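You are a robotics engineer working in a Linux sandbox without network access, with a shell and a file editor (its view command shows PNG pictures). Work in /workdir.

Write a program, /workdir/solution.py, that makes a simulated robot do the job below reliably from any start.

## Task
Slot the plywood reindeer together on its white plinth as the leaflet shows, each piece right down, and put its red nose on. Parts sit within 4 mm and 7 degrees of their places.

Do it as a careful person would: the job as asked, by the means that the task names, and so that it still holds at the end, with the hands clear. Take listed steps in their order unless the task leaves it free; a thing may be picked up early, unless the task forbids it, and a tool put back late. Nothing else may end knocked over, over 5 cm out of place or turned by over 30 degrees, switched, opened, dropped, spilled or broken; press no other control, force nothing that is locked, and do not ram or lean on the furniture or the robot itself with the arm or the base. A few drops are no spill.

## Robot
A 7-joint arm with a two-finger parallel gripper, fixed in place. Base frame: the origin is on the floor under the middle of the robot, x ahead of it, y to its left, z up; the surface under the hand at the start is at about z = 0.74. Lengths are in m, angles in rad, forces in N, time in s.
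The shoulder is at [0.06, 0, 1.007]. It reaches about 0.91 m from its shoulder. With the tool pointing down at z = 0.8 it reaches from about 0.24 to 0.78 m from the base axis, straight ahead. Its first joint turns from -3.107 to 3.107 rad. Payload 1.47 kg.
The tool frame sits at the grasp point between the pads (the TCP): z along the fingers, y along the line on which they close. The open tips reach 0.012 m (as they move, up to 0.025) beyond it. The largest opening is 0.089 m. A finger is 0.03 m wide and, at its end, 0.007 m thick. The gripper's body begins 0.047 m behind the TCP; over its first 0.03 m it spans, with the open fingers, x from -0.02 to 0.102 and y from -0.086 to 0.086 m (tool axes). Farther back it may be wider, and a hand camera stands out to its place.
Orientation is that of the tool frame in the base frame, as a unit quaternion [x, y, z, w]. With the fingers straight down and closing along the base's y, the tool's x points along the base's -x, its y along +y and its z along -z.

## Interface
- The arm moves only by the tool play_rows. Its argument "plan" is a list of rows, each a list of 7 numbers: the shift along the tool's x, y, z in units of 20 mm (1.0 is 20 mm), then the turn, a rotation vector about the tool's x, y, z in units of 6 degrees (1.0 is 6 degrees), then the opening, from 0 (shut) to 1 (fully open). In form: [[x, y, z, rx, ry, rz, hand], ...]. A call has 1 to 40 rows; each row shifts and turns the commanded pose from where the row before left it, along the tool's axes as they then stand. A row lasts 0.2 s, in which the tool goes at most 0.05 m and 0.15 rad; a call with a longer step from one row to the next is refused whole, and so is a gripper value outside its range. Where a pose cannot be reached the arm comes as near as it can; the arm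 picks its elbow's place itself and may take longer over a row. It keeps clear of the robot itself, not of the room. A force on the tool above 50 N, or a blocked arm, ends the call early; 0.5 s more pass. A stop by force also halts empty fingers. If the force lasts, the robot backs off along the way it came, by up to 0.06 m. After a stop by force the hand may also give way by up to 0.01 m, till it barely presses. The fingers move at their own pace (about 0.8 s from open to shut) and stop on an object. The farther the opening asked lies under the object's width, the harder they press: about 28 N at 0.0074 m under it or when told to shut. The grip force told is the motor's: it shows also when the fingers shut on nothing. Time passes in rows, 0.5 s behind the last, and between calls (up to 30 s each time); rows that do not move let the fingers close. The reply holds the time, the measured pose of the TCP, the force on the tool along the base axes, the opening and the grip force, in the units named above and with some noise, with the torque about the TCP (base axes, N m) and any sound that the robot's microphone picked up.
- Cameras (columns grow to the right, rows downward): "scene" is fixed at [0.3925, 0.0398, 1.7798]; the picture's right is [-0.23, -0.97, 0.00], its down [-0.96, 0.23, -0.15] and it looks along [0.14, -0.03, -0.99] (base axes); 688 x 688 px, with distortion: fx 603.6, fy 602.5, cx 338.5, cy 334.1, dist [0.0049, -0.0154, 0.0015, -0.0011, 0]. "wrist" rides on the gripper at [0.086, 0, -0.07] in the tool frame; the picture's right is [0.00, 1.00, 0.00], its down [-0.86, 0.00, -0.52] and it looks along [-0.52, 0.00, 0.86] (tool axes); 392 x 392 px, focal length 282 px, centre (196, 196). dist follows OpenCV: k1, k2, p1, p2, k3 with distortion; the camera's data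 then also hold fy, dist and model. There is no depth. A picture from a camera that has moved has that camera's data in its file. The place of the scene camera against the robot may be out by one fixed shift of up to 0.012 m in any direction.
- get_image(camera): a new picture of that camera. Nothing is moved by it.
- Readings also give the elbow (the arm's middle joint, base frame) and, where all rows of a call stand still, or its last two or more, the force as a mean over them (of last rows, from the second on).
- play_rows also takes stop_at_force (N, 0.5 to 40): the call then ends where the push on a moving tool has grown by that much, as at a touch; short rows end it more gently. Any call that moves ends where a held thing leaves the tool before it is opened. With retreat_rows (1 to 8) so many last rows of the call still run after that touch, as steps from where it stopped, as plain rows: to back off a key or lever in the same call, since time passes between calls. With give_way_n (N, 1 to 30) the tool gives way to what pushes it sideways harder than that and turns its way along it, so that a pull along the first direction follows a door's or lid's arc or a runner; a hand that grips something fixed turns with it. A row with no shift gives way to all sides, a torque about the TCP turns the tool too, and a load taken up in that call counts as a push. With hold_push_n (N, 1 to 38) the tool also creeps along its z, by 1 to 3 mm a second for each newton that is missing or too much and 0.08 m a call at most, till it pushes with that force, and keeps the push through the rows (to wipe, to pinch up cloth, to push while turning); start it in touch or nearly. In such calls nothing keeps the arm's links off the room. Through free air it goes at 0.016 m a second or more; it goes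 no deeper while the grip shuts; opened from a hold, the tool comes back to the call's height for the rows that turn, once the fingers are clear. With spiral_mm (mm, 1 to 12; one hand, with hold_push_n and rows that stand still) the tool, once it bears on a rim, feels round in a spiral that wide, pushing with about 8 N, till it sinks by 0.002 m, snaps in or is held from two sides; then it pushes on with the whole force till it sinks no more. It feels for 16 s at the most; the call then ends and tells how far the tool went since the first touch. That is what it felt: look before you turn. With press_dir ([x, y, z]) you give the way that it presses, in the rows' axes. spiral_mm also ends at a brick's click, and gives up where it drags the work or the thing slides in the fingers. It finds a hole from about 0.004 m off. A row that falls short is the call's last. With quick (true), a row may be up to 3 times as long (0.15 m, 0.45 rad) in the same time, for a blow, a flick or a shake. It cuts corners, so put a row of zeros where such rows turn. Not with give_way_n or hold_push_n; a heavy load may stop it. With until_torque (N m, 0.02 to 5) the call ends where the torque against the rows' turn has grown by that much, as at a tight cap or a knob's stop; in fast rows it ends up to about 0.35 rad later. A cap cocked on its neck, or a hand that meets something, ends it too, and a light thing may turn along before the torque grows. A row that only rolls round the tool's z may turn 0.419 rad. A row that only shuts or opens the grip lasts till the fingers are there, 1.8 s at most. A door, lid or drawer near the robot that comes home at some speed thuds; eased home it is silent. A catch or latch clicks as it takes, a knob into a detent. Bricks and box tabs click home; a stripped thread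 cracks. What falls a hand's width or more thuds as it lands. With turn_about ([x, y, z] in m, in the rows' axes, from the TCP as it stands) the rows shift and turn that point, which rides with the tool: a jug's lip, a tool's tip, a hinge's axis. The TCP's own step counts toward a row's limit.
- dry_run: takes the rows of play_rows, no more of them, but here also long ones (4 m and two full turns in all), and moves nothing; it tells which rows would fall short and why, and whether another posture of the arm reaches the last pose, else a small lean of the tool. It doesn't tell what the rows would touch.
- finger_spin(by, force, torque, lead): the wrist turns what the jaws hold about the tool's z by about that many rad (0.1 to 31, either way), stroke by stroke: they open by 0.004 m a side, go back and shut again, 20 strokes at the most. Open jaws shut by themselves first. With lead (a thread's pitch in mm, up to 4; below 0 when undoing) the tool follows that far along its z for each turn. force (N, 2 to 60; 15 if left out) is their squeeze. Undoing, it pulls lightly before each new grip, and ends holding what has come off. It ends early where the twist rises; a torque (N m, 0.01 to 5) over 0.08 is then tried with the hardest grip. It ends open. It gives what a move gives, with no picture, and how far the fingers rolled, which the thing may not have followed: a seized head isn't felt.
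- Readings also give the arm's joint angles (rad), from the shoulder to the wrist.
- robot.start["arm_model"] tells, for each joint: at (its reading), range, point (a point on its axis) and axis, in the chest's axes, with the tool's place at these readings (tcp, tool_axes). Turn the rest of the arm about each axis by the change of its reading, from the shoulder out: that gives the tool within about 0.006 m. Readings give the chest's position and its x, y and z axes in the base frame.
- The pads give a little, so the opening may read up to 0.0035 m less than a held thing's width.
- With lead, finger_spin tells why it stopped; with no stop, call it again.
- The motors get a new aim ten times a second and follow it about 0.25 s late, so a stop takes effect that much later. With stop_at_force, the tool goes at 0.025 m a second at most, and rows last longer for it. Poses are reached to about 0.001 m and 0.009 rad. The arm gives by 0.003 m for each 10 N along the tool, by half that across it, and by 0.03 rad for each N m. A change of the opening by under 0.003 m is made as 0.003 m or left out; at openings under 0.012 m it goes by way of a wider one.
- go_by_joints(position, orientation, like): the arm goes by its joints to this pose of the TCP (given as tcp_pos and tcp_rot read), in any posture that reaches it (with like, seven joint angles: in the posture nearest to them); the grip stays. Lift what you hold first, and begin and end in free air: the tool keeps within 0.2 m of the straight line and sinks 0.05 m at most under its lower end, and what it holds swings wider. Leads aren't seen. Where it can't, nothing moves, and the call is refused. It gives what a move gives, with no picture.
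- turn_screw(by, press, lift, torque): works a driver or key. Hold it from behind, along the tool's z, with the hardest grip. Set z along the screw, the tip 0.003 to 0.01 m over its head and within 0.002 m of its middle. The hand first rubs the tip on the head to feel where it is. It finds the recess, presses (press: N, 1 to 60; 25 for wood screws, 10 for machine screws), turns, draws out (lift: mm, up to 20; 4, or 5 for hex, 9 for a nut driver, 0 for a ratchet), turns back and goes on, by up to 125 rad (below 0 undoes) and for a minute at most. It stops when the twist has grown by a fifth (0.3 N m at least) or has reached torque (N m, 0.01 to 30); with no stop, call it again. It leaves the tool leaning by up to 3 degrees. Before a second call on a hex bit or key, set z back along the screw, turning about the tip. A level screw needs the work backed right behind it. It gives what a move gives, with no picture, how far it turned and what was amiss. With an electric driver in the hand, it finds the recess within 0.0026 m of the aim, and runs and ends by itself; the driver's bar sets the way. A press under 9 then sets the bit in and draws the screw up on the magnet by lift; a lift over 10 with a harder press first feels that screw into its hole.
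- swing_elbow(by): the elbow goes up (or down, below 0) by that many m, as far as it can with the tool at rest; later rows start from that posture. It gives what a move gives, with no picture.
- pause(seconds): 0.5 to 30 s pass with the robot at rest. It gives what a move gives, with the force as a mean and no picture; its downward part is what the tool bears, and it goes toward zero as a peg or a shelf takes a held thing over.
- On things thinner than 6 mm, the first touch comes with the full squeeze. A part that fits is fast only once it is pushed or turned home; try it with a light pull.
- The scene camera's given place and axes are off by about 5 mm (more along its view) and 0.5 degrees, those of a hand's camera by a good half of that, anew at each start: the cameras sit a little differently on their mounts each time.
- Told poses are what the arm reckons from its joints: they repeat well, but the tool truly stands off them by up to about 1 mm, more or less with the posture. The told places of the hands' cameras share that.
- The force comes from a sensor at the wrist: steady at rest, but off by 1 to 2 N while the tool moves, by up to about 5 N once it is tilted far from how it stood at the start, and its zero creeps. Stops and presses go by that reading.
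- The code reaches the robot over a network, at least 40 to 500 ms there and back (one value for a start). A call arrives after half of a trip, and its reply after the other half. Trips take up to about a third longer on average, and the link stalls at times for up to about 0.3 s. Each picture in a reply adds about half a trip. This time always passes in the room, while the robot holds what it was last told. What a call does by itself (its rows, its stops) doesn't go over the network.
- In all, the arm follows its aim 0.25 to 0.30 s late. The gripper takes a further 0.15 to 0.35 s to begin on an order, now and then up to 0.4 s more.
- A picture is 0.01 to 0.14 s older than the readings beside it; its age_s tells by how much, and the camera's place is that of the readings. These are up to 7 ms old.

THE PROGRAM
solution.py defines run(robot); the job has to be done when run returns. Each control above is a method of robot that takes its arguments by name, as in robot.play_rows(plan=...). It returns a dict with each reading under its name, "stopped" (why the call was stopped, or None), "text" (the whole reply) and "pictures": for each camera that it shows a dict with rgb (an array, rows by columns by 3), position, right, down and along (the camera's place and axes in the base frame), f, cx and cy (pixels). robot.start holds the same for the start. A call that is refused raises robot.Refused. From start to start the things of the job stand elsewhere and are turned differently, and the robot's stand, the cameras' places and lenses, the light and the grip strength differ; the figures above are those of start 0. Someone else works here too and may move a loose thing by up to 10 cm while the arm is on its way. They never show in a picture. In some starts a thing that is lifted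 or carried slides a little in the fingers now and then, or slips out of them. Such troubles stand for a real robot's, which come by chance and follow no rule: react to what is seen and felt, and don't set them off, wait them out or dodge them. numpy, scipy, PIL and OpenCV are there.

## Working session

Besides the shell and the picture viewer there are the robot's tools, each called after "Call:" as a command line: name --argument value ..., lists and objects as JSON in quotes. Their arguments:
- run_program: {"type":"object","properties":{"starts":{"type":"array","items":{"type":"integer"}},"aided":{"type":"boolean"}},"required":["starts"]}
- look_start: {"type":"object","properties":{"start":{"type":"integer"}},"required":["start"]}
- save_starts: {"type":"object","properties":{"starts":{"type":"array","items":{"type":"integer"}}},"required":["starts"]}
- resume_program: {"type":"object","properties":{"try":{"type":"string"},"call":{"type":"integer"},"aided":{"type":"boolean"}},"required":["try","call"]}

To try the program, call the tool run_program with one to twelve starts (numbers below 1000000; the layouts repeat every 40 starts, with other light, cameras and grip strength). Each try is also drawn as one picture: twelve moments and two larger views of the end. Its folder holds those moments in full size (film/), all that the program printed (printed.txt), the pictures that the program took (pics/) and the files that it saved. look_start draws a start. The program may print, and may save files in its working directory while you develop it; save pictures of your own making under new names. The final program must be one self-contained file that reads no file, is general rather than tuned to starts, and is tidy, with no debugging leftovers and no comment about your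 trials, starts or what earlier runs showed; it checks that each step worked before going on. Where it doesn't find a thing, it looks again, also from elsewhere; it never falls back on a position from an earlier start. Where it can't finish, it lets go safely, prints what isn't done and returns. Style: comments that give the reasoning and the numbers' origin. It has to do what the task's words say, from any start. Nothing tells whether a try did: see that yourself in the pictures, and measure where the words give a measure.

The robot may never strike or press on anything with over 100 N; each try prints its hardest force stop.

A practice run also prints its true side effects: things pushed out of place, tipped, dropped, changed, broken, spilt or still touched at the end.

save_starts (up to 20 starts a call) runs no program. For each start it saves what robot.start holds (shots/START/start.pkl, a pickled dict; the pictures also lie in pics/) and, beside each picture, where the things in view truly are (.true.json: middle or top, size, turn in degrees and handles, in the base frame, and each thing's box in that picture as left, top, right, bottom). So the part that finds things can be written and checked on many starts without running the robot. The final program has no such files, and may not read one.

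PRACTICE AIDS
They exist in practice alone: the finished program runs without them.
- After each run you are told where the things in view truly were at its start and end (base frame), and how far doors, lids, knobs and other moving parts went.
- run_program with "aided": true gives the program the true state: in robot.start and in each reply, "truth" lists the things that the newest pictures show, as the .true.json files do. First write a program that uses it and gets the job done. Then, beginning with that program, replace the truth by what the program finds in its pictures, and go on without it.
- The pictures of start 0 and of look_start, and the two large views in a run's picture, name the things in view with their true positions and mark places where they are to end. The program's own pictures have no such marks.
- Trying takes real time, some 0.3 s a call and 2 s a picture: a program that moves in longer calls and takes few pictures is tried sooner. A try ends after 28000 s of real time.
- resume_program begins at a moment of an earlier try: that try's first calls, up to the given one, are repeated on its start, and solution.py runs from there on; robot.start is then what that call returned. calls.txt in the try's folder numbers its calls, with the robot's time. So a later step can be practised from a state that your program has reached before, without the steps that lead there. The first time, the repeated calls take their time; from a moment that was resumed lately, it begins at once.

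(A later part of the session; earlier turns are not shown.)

View /workdir/m.png

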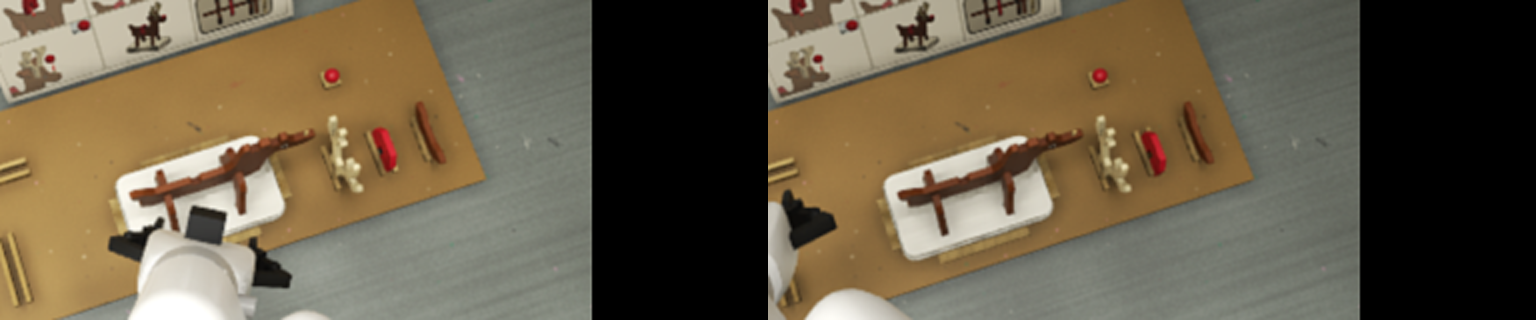

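```bash
cd /workdir && wc -c src/*; head -c 29000 src/f_job.py
```

```text
 12929 src/a_geom.py
 11977 src/b_kit.py
 27192 src/c_vision.py
  6452 src/d_arm.py
 27053 src/e_plan.py
 27590 src/f_job.py
113193 total


# --------------------------------------------------------------------------------------------------
# The job
# --------------------------------------------------------------------------------------------------

TABLE = 740.0  # roughly, as the task gives it; the board's height is measured
HIGH = TABLE + 360  # up here the hand is well over the reindeer and the leaflet (both 270 mm)
HOME = hand_pose((560, 0, HIGH), 180)
PARKED = hand_pose((430, 0, HIGH + 40), 180)  # a hand's breadth and more from the antlers
SURE = 0.55  # of a thing's edges, 0.7 to 0.95 agree with a right pose and under 0.45 with a wrong
GONE = 0.35  # with a smaller share, a thing is not where it was
TOUCH = 4.0  # N: twice the force reading's error while the tool moves
AIM = 10.0  # how far over the mouth of its slot a piece is aimed
# The slots' chamfers take in a piece that is 2 mm off, so a miss is tried again in such steps.
RETRIES = [(0, 0), (0, 0), (2, 0), (-2, 0), (0, 2), (0, -2)]
STEPS = 80  # the job takes 16 steps if all goes well, and a slip adds two to five
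PATIENCE = 8  # so many setbacks without a piece being lifted, and there is nothing left to try


class Job:
    def __init__(self, robot):
        self.arm = Arm(robot)
        self.board, self.plinth, self.pieces = make_kit()
        self.body, self.nose = self.pieces[2], self.pieces[-1]
        self.eyes = Eyes(self.board, [self.plinth, *self.pieces])
        self.seated = []
        self.surveys = 0
        self.unsure = True  # whether things may have moved since the last survey
        self.nose_stand = None  # where the nose stood at first, upright on a peg
        self.first_hold = None  # the picture of a piece just gripped, and its pose in the hand then
        self.setbacks = 0  # since a piece was last lifted
        self.failed = []  # holds at which taking a piece has just failed
        self.lifts = []  # the holds of all lifts since a piece was last seated

    def space(self, without=None, at_need=False):
        return Space(self.board, self.plinth, self.eyes.others(without), self.arm.shoulder, at_need)

    @property
    def held(self):
        return next((piece for piece in self.pieces if piece.held), None)

    def route(self, goal):
        """A way round everything to goal, with the fingers as they are and whatever they hold."""
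        piece = self.held
        load = apply(piece.pose, piece.skin) if piece else None
        return self.space(piece).route(self.arm.pose, goal, self.arm.width, load)

    def go(self, goal):
        self.untangle()
        path = self.route(goal)
        if path is None or not self.arm.can_follow(path):
            raise NoWay("there is no clear way")
        self.arm.follow(path)
        # Ways are planned with the elbow up, but the arm picks its place by itself.
        sag = self.space(self.held).posture(goal)[0][2] - self.arm.elbow[2]
        if sag > 60:
            self.arm.raise_elbow(sag)

    def rise(self):
        """Takes the hand up over everything; straight up and gently if it is hemmed in, and by the
        joints if one of them is at its end."""
        arm = self.arm
        if self.board.pose is None or arm.pose[2, 3] > HIGH - 20:
            return
        top = self.space(self.held).within_reach(raised(arm.pose, HIGH - arm.pose[2, 3]))
        path = self.route(top)
        try:
            if path:
                arm.follow(path)
            elif arm.straight(top, 5, touch=2 * TOUCH):
                raise Setback("the hand is caught")
        except FellShort:
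            arm.unfold(top)

    def go_home(self):
        self.rise()
        self.arm.unfold(HOME)

    def untangle(self):
        if self.arm.tangled and not self.held:
            self.go_home()

    # Looking --------------------------------------------------------------------------------------

    def survey(self):
        """Pictures of the whole work place from 460 mm up. The camera zigzags, since from places
        in one line a plate can look edge on in all pictures. Every other survey is taken from
        other places, to see what the last had hidden."""
        self.go_home()
        self.arm.grip(OPEN)
        self.surveys += 1
        pictures = []
        for index, y in enumerate(np.linspace(-400, 400, 6)):
            near = (index + self.surveys) % 2
            self.arm.unfold(view_pose((470 if near else 590, y, TABLE), 460, 180, 0))
            pictures.append(self.arm.picture())
        self.arm.unfold(HOME)
        return pictures

    def look_at(self, thing, count, pitches=(5, 25, 40, 55)):
        """Pictures from count places that show much of the thing and lie well apart. From 125 mm
        before the thing, a pixel spans half a millimetre and the fingers stay clear of it."""
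        arm, space, (points, areas) = self.arm, self.space(), thing.patches
        points, areas = apply(thing.pose, points), areas @ thing.pose[:3, :3].T
        distance = 125 + 1.1 * thing.shapes[0].radius
        places = lattice((distance, distance + 70), np.arange(0, 360, 30), pitches)
        views = np.array([view_pose(thing.place, *place) for place in places])
        strains = space.strain(views)
        usable = [i for i in np.flatnonzero(strains < np.inf)
                  if all(space.clear(views[i], opening, 20) for opening in (OPEN, 0))]
        views, eyes = views[usable], apply(views[usable], self.eyes.mount[:3, 3])
        others, outside = self.eyes.others(thing), points + 1.5 * unit(areas)
        shown = np.array([np.maximum(dot(areas, unit(eye - points)), 0)
                          @ ~self.eyes.hidden(view, outside, others) / norm(eye - thing.place)
                          for view, eye in zip(views, eyes)])
        worth = np.sqrt(shown / shown.max(initial=1e-9)) - 0.003 * strains[usable]
        pictures = []
        while len(pictures) < count and (worth > 0).any():
            turns = abs(swing_and_spin(views)[1] - swing_and_spin(arm.pose)[1])
            best = np.where(worth > 0, worth * (1 - 0.002 * turns), -1).argmax()
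            try:
                self.go(views[best])
            except NoWay:
                worth[best] = 0
                continue
            if arm.opening < OPEN:
                arm.grip(OPEN)  # so that the fingers are out of the picture's middle
            pictures.append(arm.picture())
            apart = angle_between(eyes - thing.place, eyes[best] - thing.place)
            worth = worth * ramp(apart, 10, 60)
        return pictures

    def find_plinth(self, pictures):
        """Finds the plinth anywhere on the board; what is built on it goes along."""
        eyes, plinth, before = self.eyes, self.plinth, self.plinth.pose
        eyes.find_slab(plinth, pictures, self.board.pose[2, 3] + PLINTH_HEIGHT)
        if eyes.fit([plinth], pictures, [5, 5, 10, 0.03, 0.03, 2], (8, 4, 2)) < SURE:
            plinth.pose = before
            raise Setback("cannot find the plinth")
        for piece in self.seated:
            piece.pose = plinth.pose @ inv(before) @ piece.pose
        self.board.pose[2, 3] = plinth.pose[2, 3] - PLINTH_HEIGHT

    def search(self, piece, pictures, around=None):
        """Searches the pictures for the piece: at its seat, and all over the table or round about
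        a point. The places tried are 7 mm apart, so that no 9 mm ply falls between them."""
        space, before = self.space(piece), piece.pose
        heights = space.table + np.arange(5, 250, 7)
        places = lattice(np.arange(200, 950, 7), np.arange(-750, 750, 7), heights)
        x, y, _ = apply(inv(self.board.pose), places).T
        keep = (abs(x) < TABLE_END) & ((y < 165) | (abs(x) > 310))  # not in the leaflet
        # Only the reindeer stands higher than the tallest piece.
        over_plinth = norm((places - self.plinth.place)[:, :2], axis=1) < 150
        keep &= (places[:, 2] < space.table + 130) | over_plinth
        if around is not None:
            keep &= norm(places - around, axis=1) < 130
        lots = self.eyes.guesses(piece, pictures, places[keep])
        if piece.parent is self.plinth or piece.parent in self.seated:
            lots.append(((piece.parent.pose @ piece.seat)[None], np.array([2, 2, 6, 4, 4, 2])))
        agreement = self.eyes.search(piece, pictures, lots, space.bears)
        # A near miss may only need to lean a little more than its start allowed.
        found = agreement > SURE or (agreement > GONE and self.refine(piece, pictures))
        piece.pose = piece.pose if found else before
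        return found

    def find_pieces(self, pictures):
        """Checks all pieces, and searches for those that are not where they were: the largest
        first, since a small one would also fit on a large one of its colour."""
        for piece in sorted(self.pieces, key=lambda piece: -len(piece.skin)):
            before = piece.pose
            there = before is not None and self.fit(piece, pictures, 1.5, 1, (3, 2)) > GONE
            piece.pose = before
            if not there:
                self.search(piece, pictures)
                self.seated = [other for other in self.seated if other is not piece]

    def get_bearings(self):
        """Calibrates the camera, and finds the board, the plinth and the pieces."""
        eyes, board = self.eyes, self.board
        pictures = self.survey()
        if eyes.calibrate(pictures) < SURE:
            raise Setback("cannot find the fingers in the pictures")
        eyes.find_slab(board, pictures, TABLE + BOARD_THICKNESS)
        eyes.balance_white(pictures)
        self.find_plinth(pictures)
        eyes.fit([board], pictures, [5, 5, 0.01, 0.01, 0.01, 2], (8, 4, 2))
        # What is fixed to the board shares its pose, and so follows when its height is corrected.
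        eyes.things.append(make_leaflet(board))
        self.find_pieces(pictures)
        eyes.things.append(make_racks(board, self.plinth, self.pieces))
        self.nose_stand = None if self.nose.pose is None else self.nose.place

    def look_round(self):
        if self.plinth.pose is None:
            return self.get_bearings()
        pictures = self.survey()
        if self.measure_reindeer(pictures) < GONE:
            self.find_plinth(pictures)
        self.find_pieces(pictures)

    def fit(self, piece, pictures, shift, turn, reaches=(4, 2)):
        """Fits a piece whose pose is known to about shift and turn. Gives the share of its edges
        that agree. The nose's outline does not tell how it is turned."""
        sigma = np.r_[np.broadcast_to(shift, 3), np.full(3, turn if piece.flat else 0.01)]
        return self.eyes.fit([piece], pictures, sigma, reaches, pose(piece.place))

    def refine(self, piece, pictures):
        return self.fit(piece, pictures, 3, 3, (8, 4, 2)) > SURE

    def measure_reindeer(self, pictures):
        """Fits what is built so far, as one; then the body alone, which has play on the legs."""
        fit, built = self.eyes.fit, [self.plinth, *self.seated]
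        agreement = fit(built, pictures, [1, 1, 0.7, 0.1, 0.1, 0.3], (4, 2))
        if self.body in self.seated:
            play = [0.7, 0.5, 0.3, 0.5, 0.2, 0.5]
            agreement = min(agreement, fit([self.body], pictures, play, (3, 2)))
        self.board.pose[2, 3] = self.plinth.pose[2, 3] - PLINTH_HEIGHT
        return agreement

    def measure(self, piece, pictures):
        """Whether the piece is in the pictures, about where it was thought to be."""
        if norm((piece.place - self.plinth.place)[:2]) < 150:
            self.measure_reindeer(pictures)
        if not self.refine(piece, pictures):
            return False
        # A piece that fell may have jostled its neighbours.
        for other in self.missing:
            before = other.pose
            near = before is not None and norm(other.place - piece.place) < 100
            if near and other is not piece and not self.refine(other, pictures):
                other.pose = before
        # A plate that lies flat tells the height of the floor just there, for the fingertips' sake.
        error = self.space(piece).heights(piece.place[None])[0] - PLY / 2
        if abs(error) < 4 and abs(piece.pose[2, 1]) > 0.998:
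            self.board.pose[2, 3] += error
        return True

    def locate(self, piece):
        """Measures the piece from close by. If it is not there, searches round about, and looks
        again from more sides."""
        for count in () if piece.pose is None else (2, 4, 4):
            pictures, expected = self.look_at(piece, count), piece.place
            if self.measure(piece, pictures):
                return
            if not (pictures and self.search(piece, pictures, expected)) and count > 2:
                break
        piece.pose = None
        raise Setback(f"cannot find the {piece.name}")

    def is_seated(self, piece):
        """Within the 4 mm and 7 degrees that the task allows, less twice the measuring error."""
        error = inv(piece.parent.pose @ piece.seat @ piece.twins) @ piece.pose
        shift = apply(error, piece.middle) - piece.middle
        turn = norm(twist_of(error)[:, 3:], axis=1) * piece.flat
        return ((norm(shift, axis=1) < 3) & (turn < 5)).any()

    def note_hold(self, piece):
        """Looks how a piece that was just gripped sits in the fingers. If they have closed on a
        plate's thickness, they have turned its faces in line with the pads."""
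        if piece.flat and self.arm.width < PLY + 1:
            pads, normal = pose((0, 0, fingertip(PLY) - 5)), piece.pose[:3, 1]
            turn = turn_between(normal, np.array([0, np.copysign(1, normal[1]), 0]))
            piece.pose = pads @ twisted([0, 0, 0, *turn]) @ inv(pads) @ piece.pose
            piece.pose[1, 3] = 0
        picture = self.arm.picture()
        self.fit_in_hand(piece, picture)
        self.first_hold = picture, piece.pose

    def track(self, piece):
        """Looks how the held piece sits in the fingers now. Gives the picture, and whether that is
        known: a piece that has slid too far to be followed no longer looks as it should."""
        picture = self.arm.picture()
        first_picture, piece.pose = self.first_hold
        piece.pose = self.eyes.find_slide(piece, first_picture, picture) @ piece.pose
        agreement = self.fit_in_hand(piece, picture)
        return picture, agreement > GONE if piece.flat else not self.nose_has_slid(picture)

    def fit_in_hand(self, piece, picture):
        """Only a plate that is held by its edges shows well enough to be moved far by the fit. It
        may also have settled between the pads by a few degrees, which takes a wider search."""
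        fit, pads = self.eyes.fit, pose((0, 0, 15))
        by_edges = piece.flat and self.arm.width > PLY + 3
        play = 1.5 if by_edges else 0.15
        turn = np.array([0.4, 1.5 * play, 0.4]) * (1 if piece.flat else 0.01)
        agreement = fit([piece], [picture], [play, 0.5, play, *turn], about=pads)
        if by_edges and agreement < GONE:
            agreement = fit([piece], [picture], np.full(6, play), (16, 8, 4, 2), pads)
        return agreement

    def has_slid(self, piece):
        """Whether some point of the held piece has slid by over 8 mm. Farther than that, a slide
        is not measured well enough to find a slot."""
        before = apply(piece.pose, piece.skin)
        _, known = self.track(piece)
        return not known or norm(apply(piece.pose, piece.skin) - before, axis=1).max() > 8

    def nose_has_slid(self, picture):
        """As the nose slides down it turns, by about 10 degrees a millimetre. It can also ride up
        between the pads; where it should be, a quarter of the pixels or more are plainly red."""
        there = self.eyes.covered(picture, [self.nose]) > 0
        fall = norm((self.nose.pose - self.first_hold[1])[:3, 3])
        return fall > 1.5 or self.eyes.share(picture, "red")[there].mean() < 0.1

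    # Handling -------------------------------------------------------------------------------------

    def choose(self, piece, planner):
        """The best transfer for which there is a clear way that the arm can follow, if any."""
        space = self.space()
        for transfer in islice(planner.transfers(), 25):
            grip, opening = transfer.grip, transfer.grip.width + GAP
            start, end = piece.pose @ grip.pose, transfer.target @ grip.pose
            there = space.route(self.arm.pose, space.gate(start, opening), opening)
            onward = there and planner.space.route(
                pose(planner.lift) @ start, raised(end, self.hover(piece, transfer)),
                grip.width, apply(inv(grip.pose), piece.skin))
            last = raised(end, transfer.short)
            if onward and self.arm.can_follow([*there, start, start, *onward, last]):
                return transfer
        return None

    @staticmethod
    def hover(piece, transfer):
        return piece.travel + HOVER if transfer.seats else HOVER

    def reach_in(self, goal):
        """Goes gently to goal. A touch close to it is from what lies under the fingertips; they
        come just off that."""
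        arm = self.arm
        if arm.straight(goal, 5, touch=1.5 * TOUCH):
            if norm(arm.pose[:3, 3] - goal[:3, 3]) > 3:
                raise Setback("the fingers met something on their way in")
            arm.straight(raised(arm.pose, 1))

    def take(self, piece, grip, lift):
        """Grips the piece and lifts it. Gives whether it sits in the fingers as planned."""
        arm = self.arm
        self.failed.append(grip.hold)
        arm.grip(grip.width + GAP)
        gate = inv(piece.pose) @ self.space().gate(piece.pose @ grip.pose, arm.opening)
        self.go(piece.pose @ gate)
        # The arm's own error changes with its posture, so the last look is taken from here.
        if self.fit(piece, [arm.picture()], [0.7, 0.7, 0.4], 0.5) < GONE:
            raise Setback(f"lost sight of the {piece.name}")
        goal = piece.pose @ grip.pose
        arm.straight(piece.pose @ gate)
        self.reach_in(goal)
        arm.grip(0)
        play = 2 if grip.width == PLY else 6  # the pads give up to 3.5 mm on edges and on the ball
        if not PLY - 2 < arm.width < grip.width + play:
            raise Setback(f"the fingers closed to {arm.width:.0f} mm, not {grip.width:.0f}")
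        # The pads draw the piece into their middle.
        off = (inv(arm.pose) @ goal)[:3, 3] * [1, 0, 1]
        piece.pose, piece.held = pose(off) @ inv(grip.pose), True
        self.note_hold(piece)
        width = arm.width
        arm.straight(pose(lift) @ arm.pose, 6)
        if arm.width < width - 1:  # it was wedged, and has turned as it came free
            self.note_hold(piece)
        self.setbacks, self.failed = 0, []
        self.lifts.append(grip.hold)
        return arm.width > grip.width - play

    def push(self, piece, planner):
        """Gently pushes or drags a piece that cannot be gripped where it lies."""
        arm, self.failed, self.lifts = self.arm, [], []
        arm.grip(0)
        for start, end, drags in islice(planner.pushes(), 10):
            with suppress(NoWay):
                self.go(self.space().gate(start, 0))
                self.reach_in(start)
                if drags:
                    arm.press_down([*between(arm.pose, end, 4), end, end])
                else:
                    arm.straight(end, 3, touch=2 * TOUCH)
                piece.pose = pose((arm.pose - start)[:3, 3] * [1, 1, 0]) @ piece.pose
                return self.withdraw()
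        raise Setback(f"there is no room to take the {piece.name}")

    def move(self, piece, transfer, lift):
        """Takes the piece to the transfer's target. But one that stood upright and slides far as it
        is lifted is let down again where it stood, to be taken anew; twice at most for one hold."""
        place, grip = piece.pose, transfer.grip
        may_return = grip.width == PLY and place[2, 2] > 0.99 and self.lifts.count(grip.hold) < 2
        if not self.take(piece, grip, lift):
            return
        if self.has_slid(piece) and may_return:
            self.arm.straight(pose(-lift) @ self.arm.pose, 3, touch=TOUCH)
            self.release(piece, place)
        else:
            self.deliver(piece, transfer)

    def deliver(self, piece, transfer):
        self.go(raised(transfer.target @ inv(piece.pose), self.hover(piece, transfer)))
        (self.insert if transfer.seats else self.set_down)(piece, transfer)

    def lower(self, goal, lowest):
        """Goes down over goal till the piece touches, but no lower than lowest."""
        return self.arm.straight(raised(goal, lowest[2, 3] - goal[2, 3]), 3, touch=TOUCH)

    def insert(self, piece, transfer):
        """Lowers the piece into its slot, gently; after a miss it looks and tries again."""
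        def is_in():
            """Two crossed slots guide the piece both ways only when it is well past half way.
            From there, as in a mortise or on the peg, it slides home by its own weight."""
            return arm.pose[2, 3] - goal[2, 3] < max(piece.travel / 2 - 3, 5)

        arm, twin = self.arm, inv(piece.parent.pose @ piece.seat) @ transfer.target
        arm.straight(raised(arm.pose, AIM - HOVER), 5, touch=TOUCH)
        for offset in RETRIES:
            picture, known = self.track(piece)
            if not known:
                raise Setback(f"the {piece.name} slid too far in the fingers")
            if self.measure_reindeer([picture]) < GONE:
                raise Setback("the reindeer is not as it was")
            seat = piece.parent.pose @ pose((*offset, 0)) @ piece.seat @ twin
            goal = seat @ inv(piece.pose)
            arm.straight(raised(goal, piece.travel + 5), 5, touch=TOUCH)
            # A piece can only have slid down, so it touches before the hand is as low as planned.
            touched = self.lower(goal, raised(seat @ transfer.grip.pose, transfer.short))
            # The mortises have no chamfer. Feeling round would twist a piece held off its middle.
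            if touched and not is_in() and piece.kind == "legs":
                arm.press_down([], spiral_mm=4)
            if is_in() or not touched:
                return self.release(piece, seat)
            arm.straight(raised(arm.pose, AIM), 5)
        raise Setback(f"cannot get the {piece.name} to go in")

    def set_down(self, piece, transfer):
        self.track(piece)
        goal = transfer.target @ inv(piece.pose)
        self.arm.straight(raised(goal, LIFT), 5, touch=TOUCH)
        lowest = raised(transfer.target @ transfer.grip.pose, transfer.short - 0.5)
        touched = self.lower(goal, lowest)
        self.release(piece, raised(self.arm.pose @ piece.pose, 0 if touched else -transfer.short))

    def release(self, piece, place):
        piece.pose, piece.held = place, False
        if not piece.flat:  # it may be caught behind the pads, with the fingers shut
            self.arm.grip(2 * NOSE.radius + GAP)
        self.withdraw()

    def withdraw(self):
        """Lets go of whatever is between the fingers, and draws the hand back along them."""
        arm = self.arm
        if arm.opening < arm.width - 2:
            arm.grip(arm.width + GAP)
        arm.straight(self.space().gate(arm.pose, arm.opening), 10)

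    def put_aside(self, piece):
        """Sets a held piece down on the bare table, upright if that can be, to be taken anew."""
        self.go_home()
        self.track(piece)
        grips, planner = [Grip(inv(piece.pose), self.arm.width)], Planner(piece, self.space(piece))
        stands = [transfer for transfer in planner.ways_to_rest(grips, planner.resting(pose()))
                  if transfer.short == 0]
        for transfer in (*stands[:3], *planner.ways_to_set_down(grips, HOME @ piece.pose)):
            with suppress(NoWay):
                return self.deliver(piece, transfer)
        raise Setback(f"there is no room to set the {piece.name} down")

    def back_off(self, setback):
        """Notes whether the piece is lost, and takes an empty hand out of the way."""
        piece, self.unsure = self.held, True
        self.setbacks += 1
        if piece and (isinstance(setback, Slipped) or (piece.flat and self.arm.width < PLY / 2)):
            piece.pose, piece.held = None, False
        if not self.held and self.plinth.pose is not None and self.arm.pose[2, 3] < HIGH - 20:
            with suppress(Setback):
                self.withdraw()

    # Step by step ---------------------------------------------------------------------------------

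    @property
    def missing(self):
        return [piece for piece in self.pieces if piece not in self.seated]

    def advance(self, piece):
        """Ticks the piece off if it is seen to be in its seat; else moves it there, or nearer."""
        self.locate(piece)
        if self.is_seated(piece):
            self.seated.append(piece)
            self.lifts = []
            return
        bearers = [other.parent for other in self.seated]
        if piece in bearers or (piece.kind == "legs" and self.body in self.seated):
            raise Setback(f"cannot move the {piece.name} from under the other pieces")
        if not piece.flat and (self.nose_stand is None or norm(piece.place - self.nose_stand) > 6):
            # Off its stand the nose may lie anyhow, and its flat shows best from low down.
            pictures = self.look_at(piece, 2) + self.look_at(piece, 4, pitches=(55, 68))
            self.eyes.find_axis(piece, pictures)
        self.untangle()
        # A hold that has been used three times leads nowhere.
        failed = self.failed + [hold for hold in self.lifts if self.lifts.count(hold) >= 3]
        for at_need in (False, True):
            planner = Planner(piece, self.space(piece, at_need), failed)
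            transfer = self.choose(piece, planner)
            if transfer:
                break
        if transfer is None:
            self.push(piece, planner)
        else:
            self.move(piece, transfer, planner.lift)

    def inspect(self):
        """Looks at the whole reindeer once more, since a piece may have moved an earlier one."""
        pictures = self.look_at(self.body, 3)
        self.measure_reindeer(pictures)
        for piece in self.pieces:
            if self.fit(piece, pictures, 1, 1) < GONE or not self.is_seated(piece):
                self.seated.remove(piece)
        return not self.missing

    def step(self):
        """Does the next thing that is due. Gives whether the reindeer is finished."""
        if self.held:
            self.put_aside(self.held)
        elif self.unsure:
            self.look_round()
            self.unsure = False
        elif self.missing:
            self.advance(self.missing[0])
        else:
            return self.inspect()
        return False

    def finish(self):
        """Leaves the hand empty and clear of everything."""
        with suppress(Setback):
            if self.held:
                self.put_aside(self.held)
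        with suppress(Setback):
            self.rise()
            self.arm.unfold(PARKED)


def run(robot):
    job = Job(robot)
    for _ in range(STEPS):
        try:
            if job.step():
                break
        except Setback as setback:
            print(f"Setback: {setback}")
            job.back_off(setback)
            if job.setbacks == PATIENCE:
                break
    job.finish()
    if job.missing:
        print("Not done. Not in place:", ", ".join(piece.name for piece in job.missing))
    else:
        print("The reindeer is finished.")
```

```bash
cd /workdir && cat pc.py; awk '$2>225 && $2<345' runs/055_start359/calls.txt | tr '\n' ';'; echo; ls runs/055_start359/pics | grep png | tr '\n' ' '
```

```text
import cv2,glob,sys,numpy as np
r=sys.argv[1]; cols=int(sys.argv[2]); sc=float(sys.argv[3])
fs=sorted(glob.glob(f'runs/{r}/pics/*_wrist.png'),key=lambda f:int(f.split('/')[-1].split('_')[0]))[1:]
cs=[int(l.split()[0]) for l in open(f'runs/{r}/calls.txt') if 'get_image' in l]
m=dict(zip(cs,fs)); ims=[]
for c in sys.argv[4:]:
    im=cv2.imread(m[int(c)]); im=(255*(im/255)**0.75).astype(np.uint8); im=cv2.resize(im,None,fx=sc,fy=sc,interpolation=cv2.INTER_CUBIC)[::-1,::-1].copy(); cv2.putText(im,'c'+c,(5,20),0,0.6,(0,255,255),2); ims.append(im)
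while len(ims)%cols: ims.append(0*ims[0])
cv2.imwrite('m.png',np.vstack([np.hstack(ims[i:i+cols]) for i in range(0,len(ims),cols)]))
108 227.6 s play_rows;109 230.3 s play_rows;110 230.6 s get_image;111 232.6 s play_rows;112 237.0 s play_rows;113 238.5 s play_rows;114 240.7 s play_rows;115 241.3 s dry_run;116 244.5 s play_rows;117 246.4 s play_rows;118 246.7 s get_image;119 247.2 s dry_run;120 252.8 s play_rows;121 253.2 s get_image;122 254.1 s dry_run;123 260.3 s play_rows;124 260.6 s get_image;125 261.1 s dry_run;126 268.2 s play_rows;127 268.5 s get_image;128 269.4 s dry_run;129 271.3 s play_rows;130 271.7 s dry_run;131 275.7 s play_rows;132 276.1 s get_image;133 277.7 s play_rows;134 280.5 s play_rows;135 282.0 s play_rows;136 282.3 s get_image;137 284.7 s play_rows;138 285.1 s get_image;139 285.7 s dry_run;140 287.9 s play_rows;141 289.9 s play_rows;142 291.6 s play_rows;143 293.3 s go_by_joints;144 294.6 s pause;145 296.7 s play_rows;146 299.0 s go_by_joints;147 300.3 s pause;148 300.6 s get_image;149 302.8 s go_by_joints;150 304.1 s pause;151 304.4 s get_image;152 307.1 s go_by_joints;153 308.4 s pause;154 308.8 s get_image;155 311.5 s go_by_joints;156 312.8 s pause;157 313.1 s get_image;158 315.8 s go_by_joints;159 317.1 s pause;160 317.4 s get_image;161 319.2 s go_by_joints;162 320.5 s pause;163 320.8 s get_image;164 323.3 s go_by_joints;165 324.6 s pause;166 329.7 s dry_run;167 335.8 s play_rows;168 336.1 s get_image;169 336.6 s dry_run;170 341.0 s play_rows;171 341.3 s get_image;172 342.4 s dry_run;173 344.2 s play_rows;174 344.6 s dry_run;
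000_scene.png 000_wrist.png 008_wrist.png 011_wrist.png 015_wrist.png 018_wrist.png 022_wrist.png 026_wrist.png 033_wrist.png 037_wrist.png 043_wrist.png 048_wrist.png 050_wrist.png 056_wrist.png 066_wrist.png 070_wrist.png 074_wrist.png 077_wrist.png 083_wrist.png 088_wrist.png 091_wrist.png 096_wrist.png 107_wrist.png 110_wrist.png 114_wrist.png 119_wrist.png 124_wrist.png 129_wrist.png 131_wrist.png 136_wrist.png 145_wrist.png 148_wrist.png 152_wrist.png 156_wrist.png 161_wrist.png 165_wrist.png 168_wrist.png 179_wrist.png 182_wrist.png 185_wrist.png 188_wrist.png 192_wrist.png 195_wrist.png 201_wrist.png 204_wrist.png 209_wrist.png 214_wrist.png 216_wrist.png 220_wrist.png 229_wrist.png 232_wrist.png 236_wrist.png 239_wrist.png 244_wrist.png 248_wrist.png 251_wrist.png 255_wrist.png 264_wrist.png 267_wrist.png 270_wrist.png 273_wrist.png 279_wrist.png 283_wrist.png 285_wrist.png 289_wrist.png 298_wrist.png 301_wrist.png 304_wrist.png 308_wrist.png 313_wrist.png 317_wrist.png 319_wrist.png 324_wrist.png 332_wrist.png 335_wrist.png 338_wrist.png 342_wrist.png 345_wrist.png 
```

```bash
cd /workdir && python3 pc.py 055_start359 4 0.9 127 132 136 138 148 151 168 171
```

```text
(no output)
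```

View /workdir/m.png

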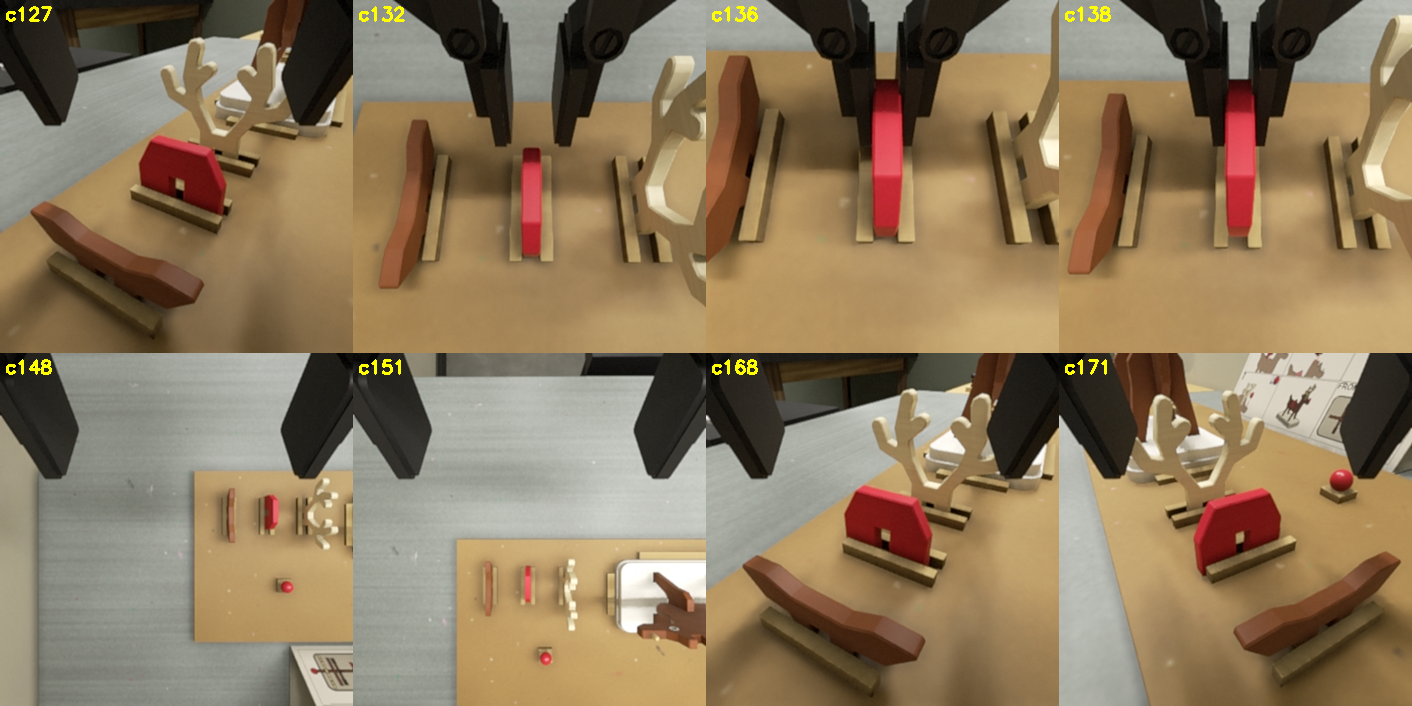

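```bash
cd /workdir && python3 - <<'E'
import difflib
def seq(s): return [(int(l.split()[0]),l.split()[3]) for l in open(f'runs/055_start{s}/calls.txt') if l.strip()]
ref=[x for x in seq(338) if x[1]!='dry_run']
for s in (320,331,334,352,355):
    a=[x for x in seq(s) if x[1]!='dry_run']
    print(s,len(a),len(ref),'images at',[n for n,k in a if k=='get_image'])
    for tag,i1,i2,j1,j2 in difflib.SequenceMatcher(None,[k for _,k in ref],[k for _,k in a],autojunk=False).get_opcodes():
        if tag!='equal': print('   ',tag,i2-i1,j2-j1,[n for n,_ in a[j1:j2]][:1],[n for n,_ in a[j1:j2]][-1:])
E
```

```text
320 220 208 images at [6, 9, 12, 15, 18, 21, 26, 29, 34, 38, 40, 44, 49, 54, 63, 66, 69, 72, 77, 81, 83, 87, 96, 99, 102, 106, 111, 115, 117, 121, 129, 132, 135, 138, 143, 147, 149, 153, 161, 164, 167, 170, 175, 179, 181, 185, 193, 196, 199, 202, 207, 211, 213, 217, 225, 228, 231, 234, 239, 243, 245, 249, 257, 260, 263, 266, 269]
    insert 0 11 [49] [59]
    insert 0 1 [88] [88]
331 229 208 images at [6, 9, 12, 15, 18, 21, 26, 29, 34, 38, 40, 44, 49, 54, 59, 64, 73, 76, 79, 82, 87, 91, 93, 97, 105, 108, 111, 114, 120, 124, 126, 130, 138, 141, 144, 147, 152, 156, 158, 162, 170, 173, 176, 179, 184, 188, 190, 194, 202, 205, 208, 211, 216, 220, 222, 226, 234, 237, 240, 243, 248, 252, 254, 258, 266, 269, 272, 275, 278]
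    insert 0 21 [49] [69]
    insert 0 1 [114] [114]
    delete 1 0 [] []
334 224 208 images at [6, 9, 12, 15, 18, 21, 26, 29, 34, 38, 40, 44, 52, 55, 58, 61, 66, 70, 72, 76, 81, 86, 91, 100, 103, 106, 109, 115, 119, 121, 125, 133, 136, 139, 142, 147, 151, 153, 157, 165, 168, 171, 174, 179, 183, 185, 189, 197, 200, 203, 206, 211, 215, 217, 221, 229, 232, 235, 238, 243, 247, 249, 253, 261, 264, 267, 270, 273]
    insert 0 16 [81] [96]
    insert 0 1 [109] [109]
    delete 1 0 [] []
352 226 208 images at [6, 9, 12, 15, 18, 21, 26, 29, 34, 38, 40, 44, 53, 56, 59, 62, 67, 71, 73, 77, 85, 88, 91, 95, 100, 104, 106, 110, 118, 121, 124, 127, 132, 136, 138, 142, 150, 153, 156, 159, 164, 168, 170, 174, 182, 185, 188, 191, 196, 200, 202, 209, 212, 217, 221, 223, 227, 235, 238, 241, 244, 249, 253, 255, 259, 267, 270, 273, 276, 279]
    insert 0 1 [45] [45]
    insert 0 17 [205] [226]
355 258 208 images at [6, 9, 12, 15, 18, 21, 26, 29, 34, 38, 40, 44, 52, 55, 58, 61, 66, 70, 72, 76, 84, 87, 90, 94, 99, 103, 105, 109, 117, 120, 123, 126, 131, 135, 137, 141, 149, 152, 155, 158, 163, 167, 169, 173, 181, 184, 187, 190, 195, 199, 201, 205, 209, 212, 223, 226, 229, 232, 235, 238, 243, 246, 251, 255, 257, 261, 269, 272, 275, 278, 283, 287, 289, 293, 301, 304, 307, 310, 313]
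    insert 0 50 [207] [262]
```

```bash
cd /workdir && python3 pc.py 055_start320 6 0.65 38 40 44 49 54 63 && cp m.png m1.png && python3 pc.py 055_start331 6 0.65 40 44 49 54 64 73 && cp m.png m2.png && python3 pc.py 055_start334 6 0.65 72 76 81 86 91 100 && cp m.png m3.png && python3 pc.py 055_start352 6 0.65 200 202 209 221 223 227 && cp m.png m4.png && python3 pc.py 055_start355 6 0.65 199 201 205 209 212 243 && cp m.png m5.png && python3 -c "
import cv2,numpy as np
cv2.imwrite('m.png',np.vstack([cv2.imread(f'm{i}.png') for i in range(1,6)]))"
```

```text
(no output)
```

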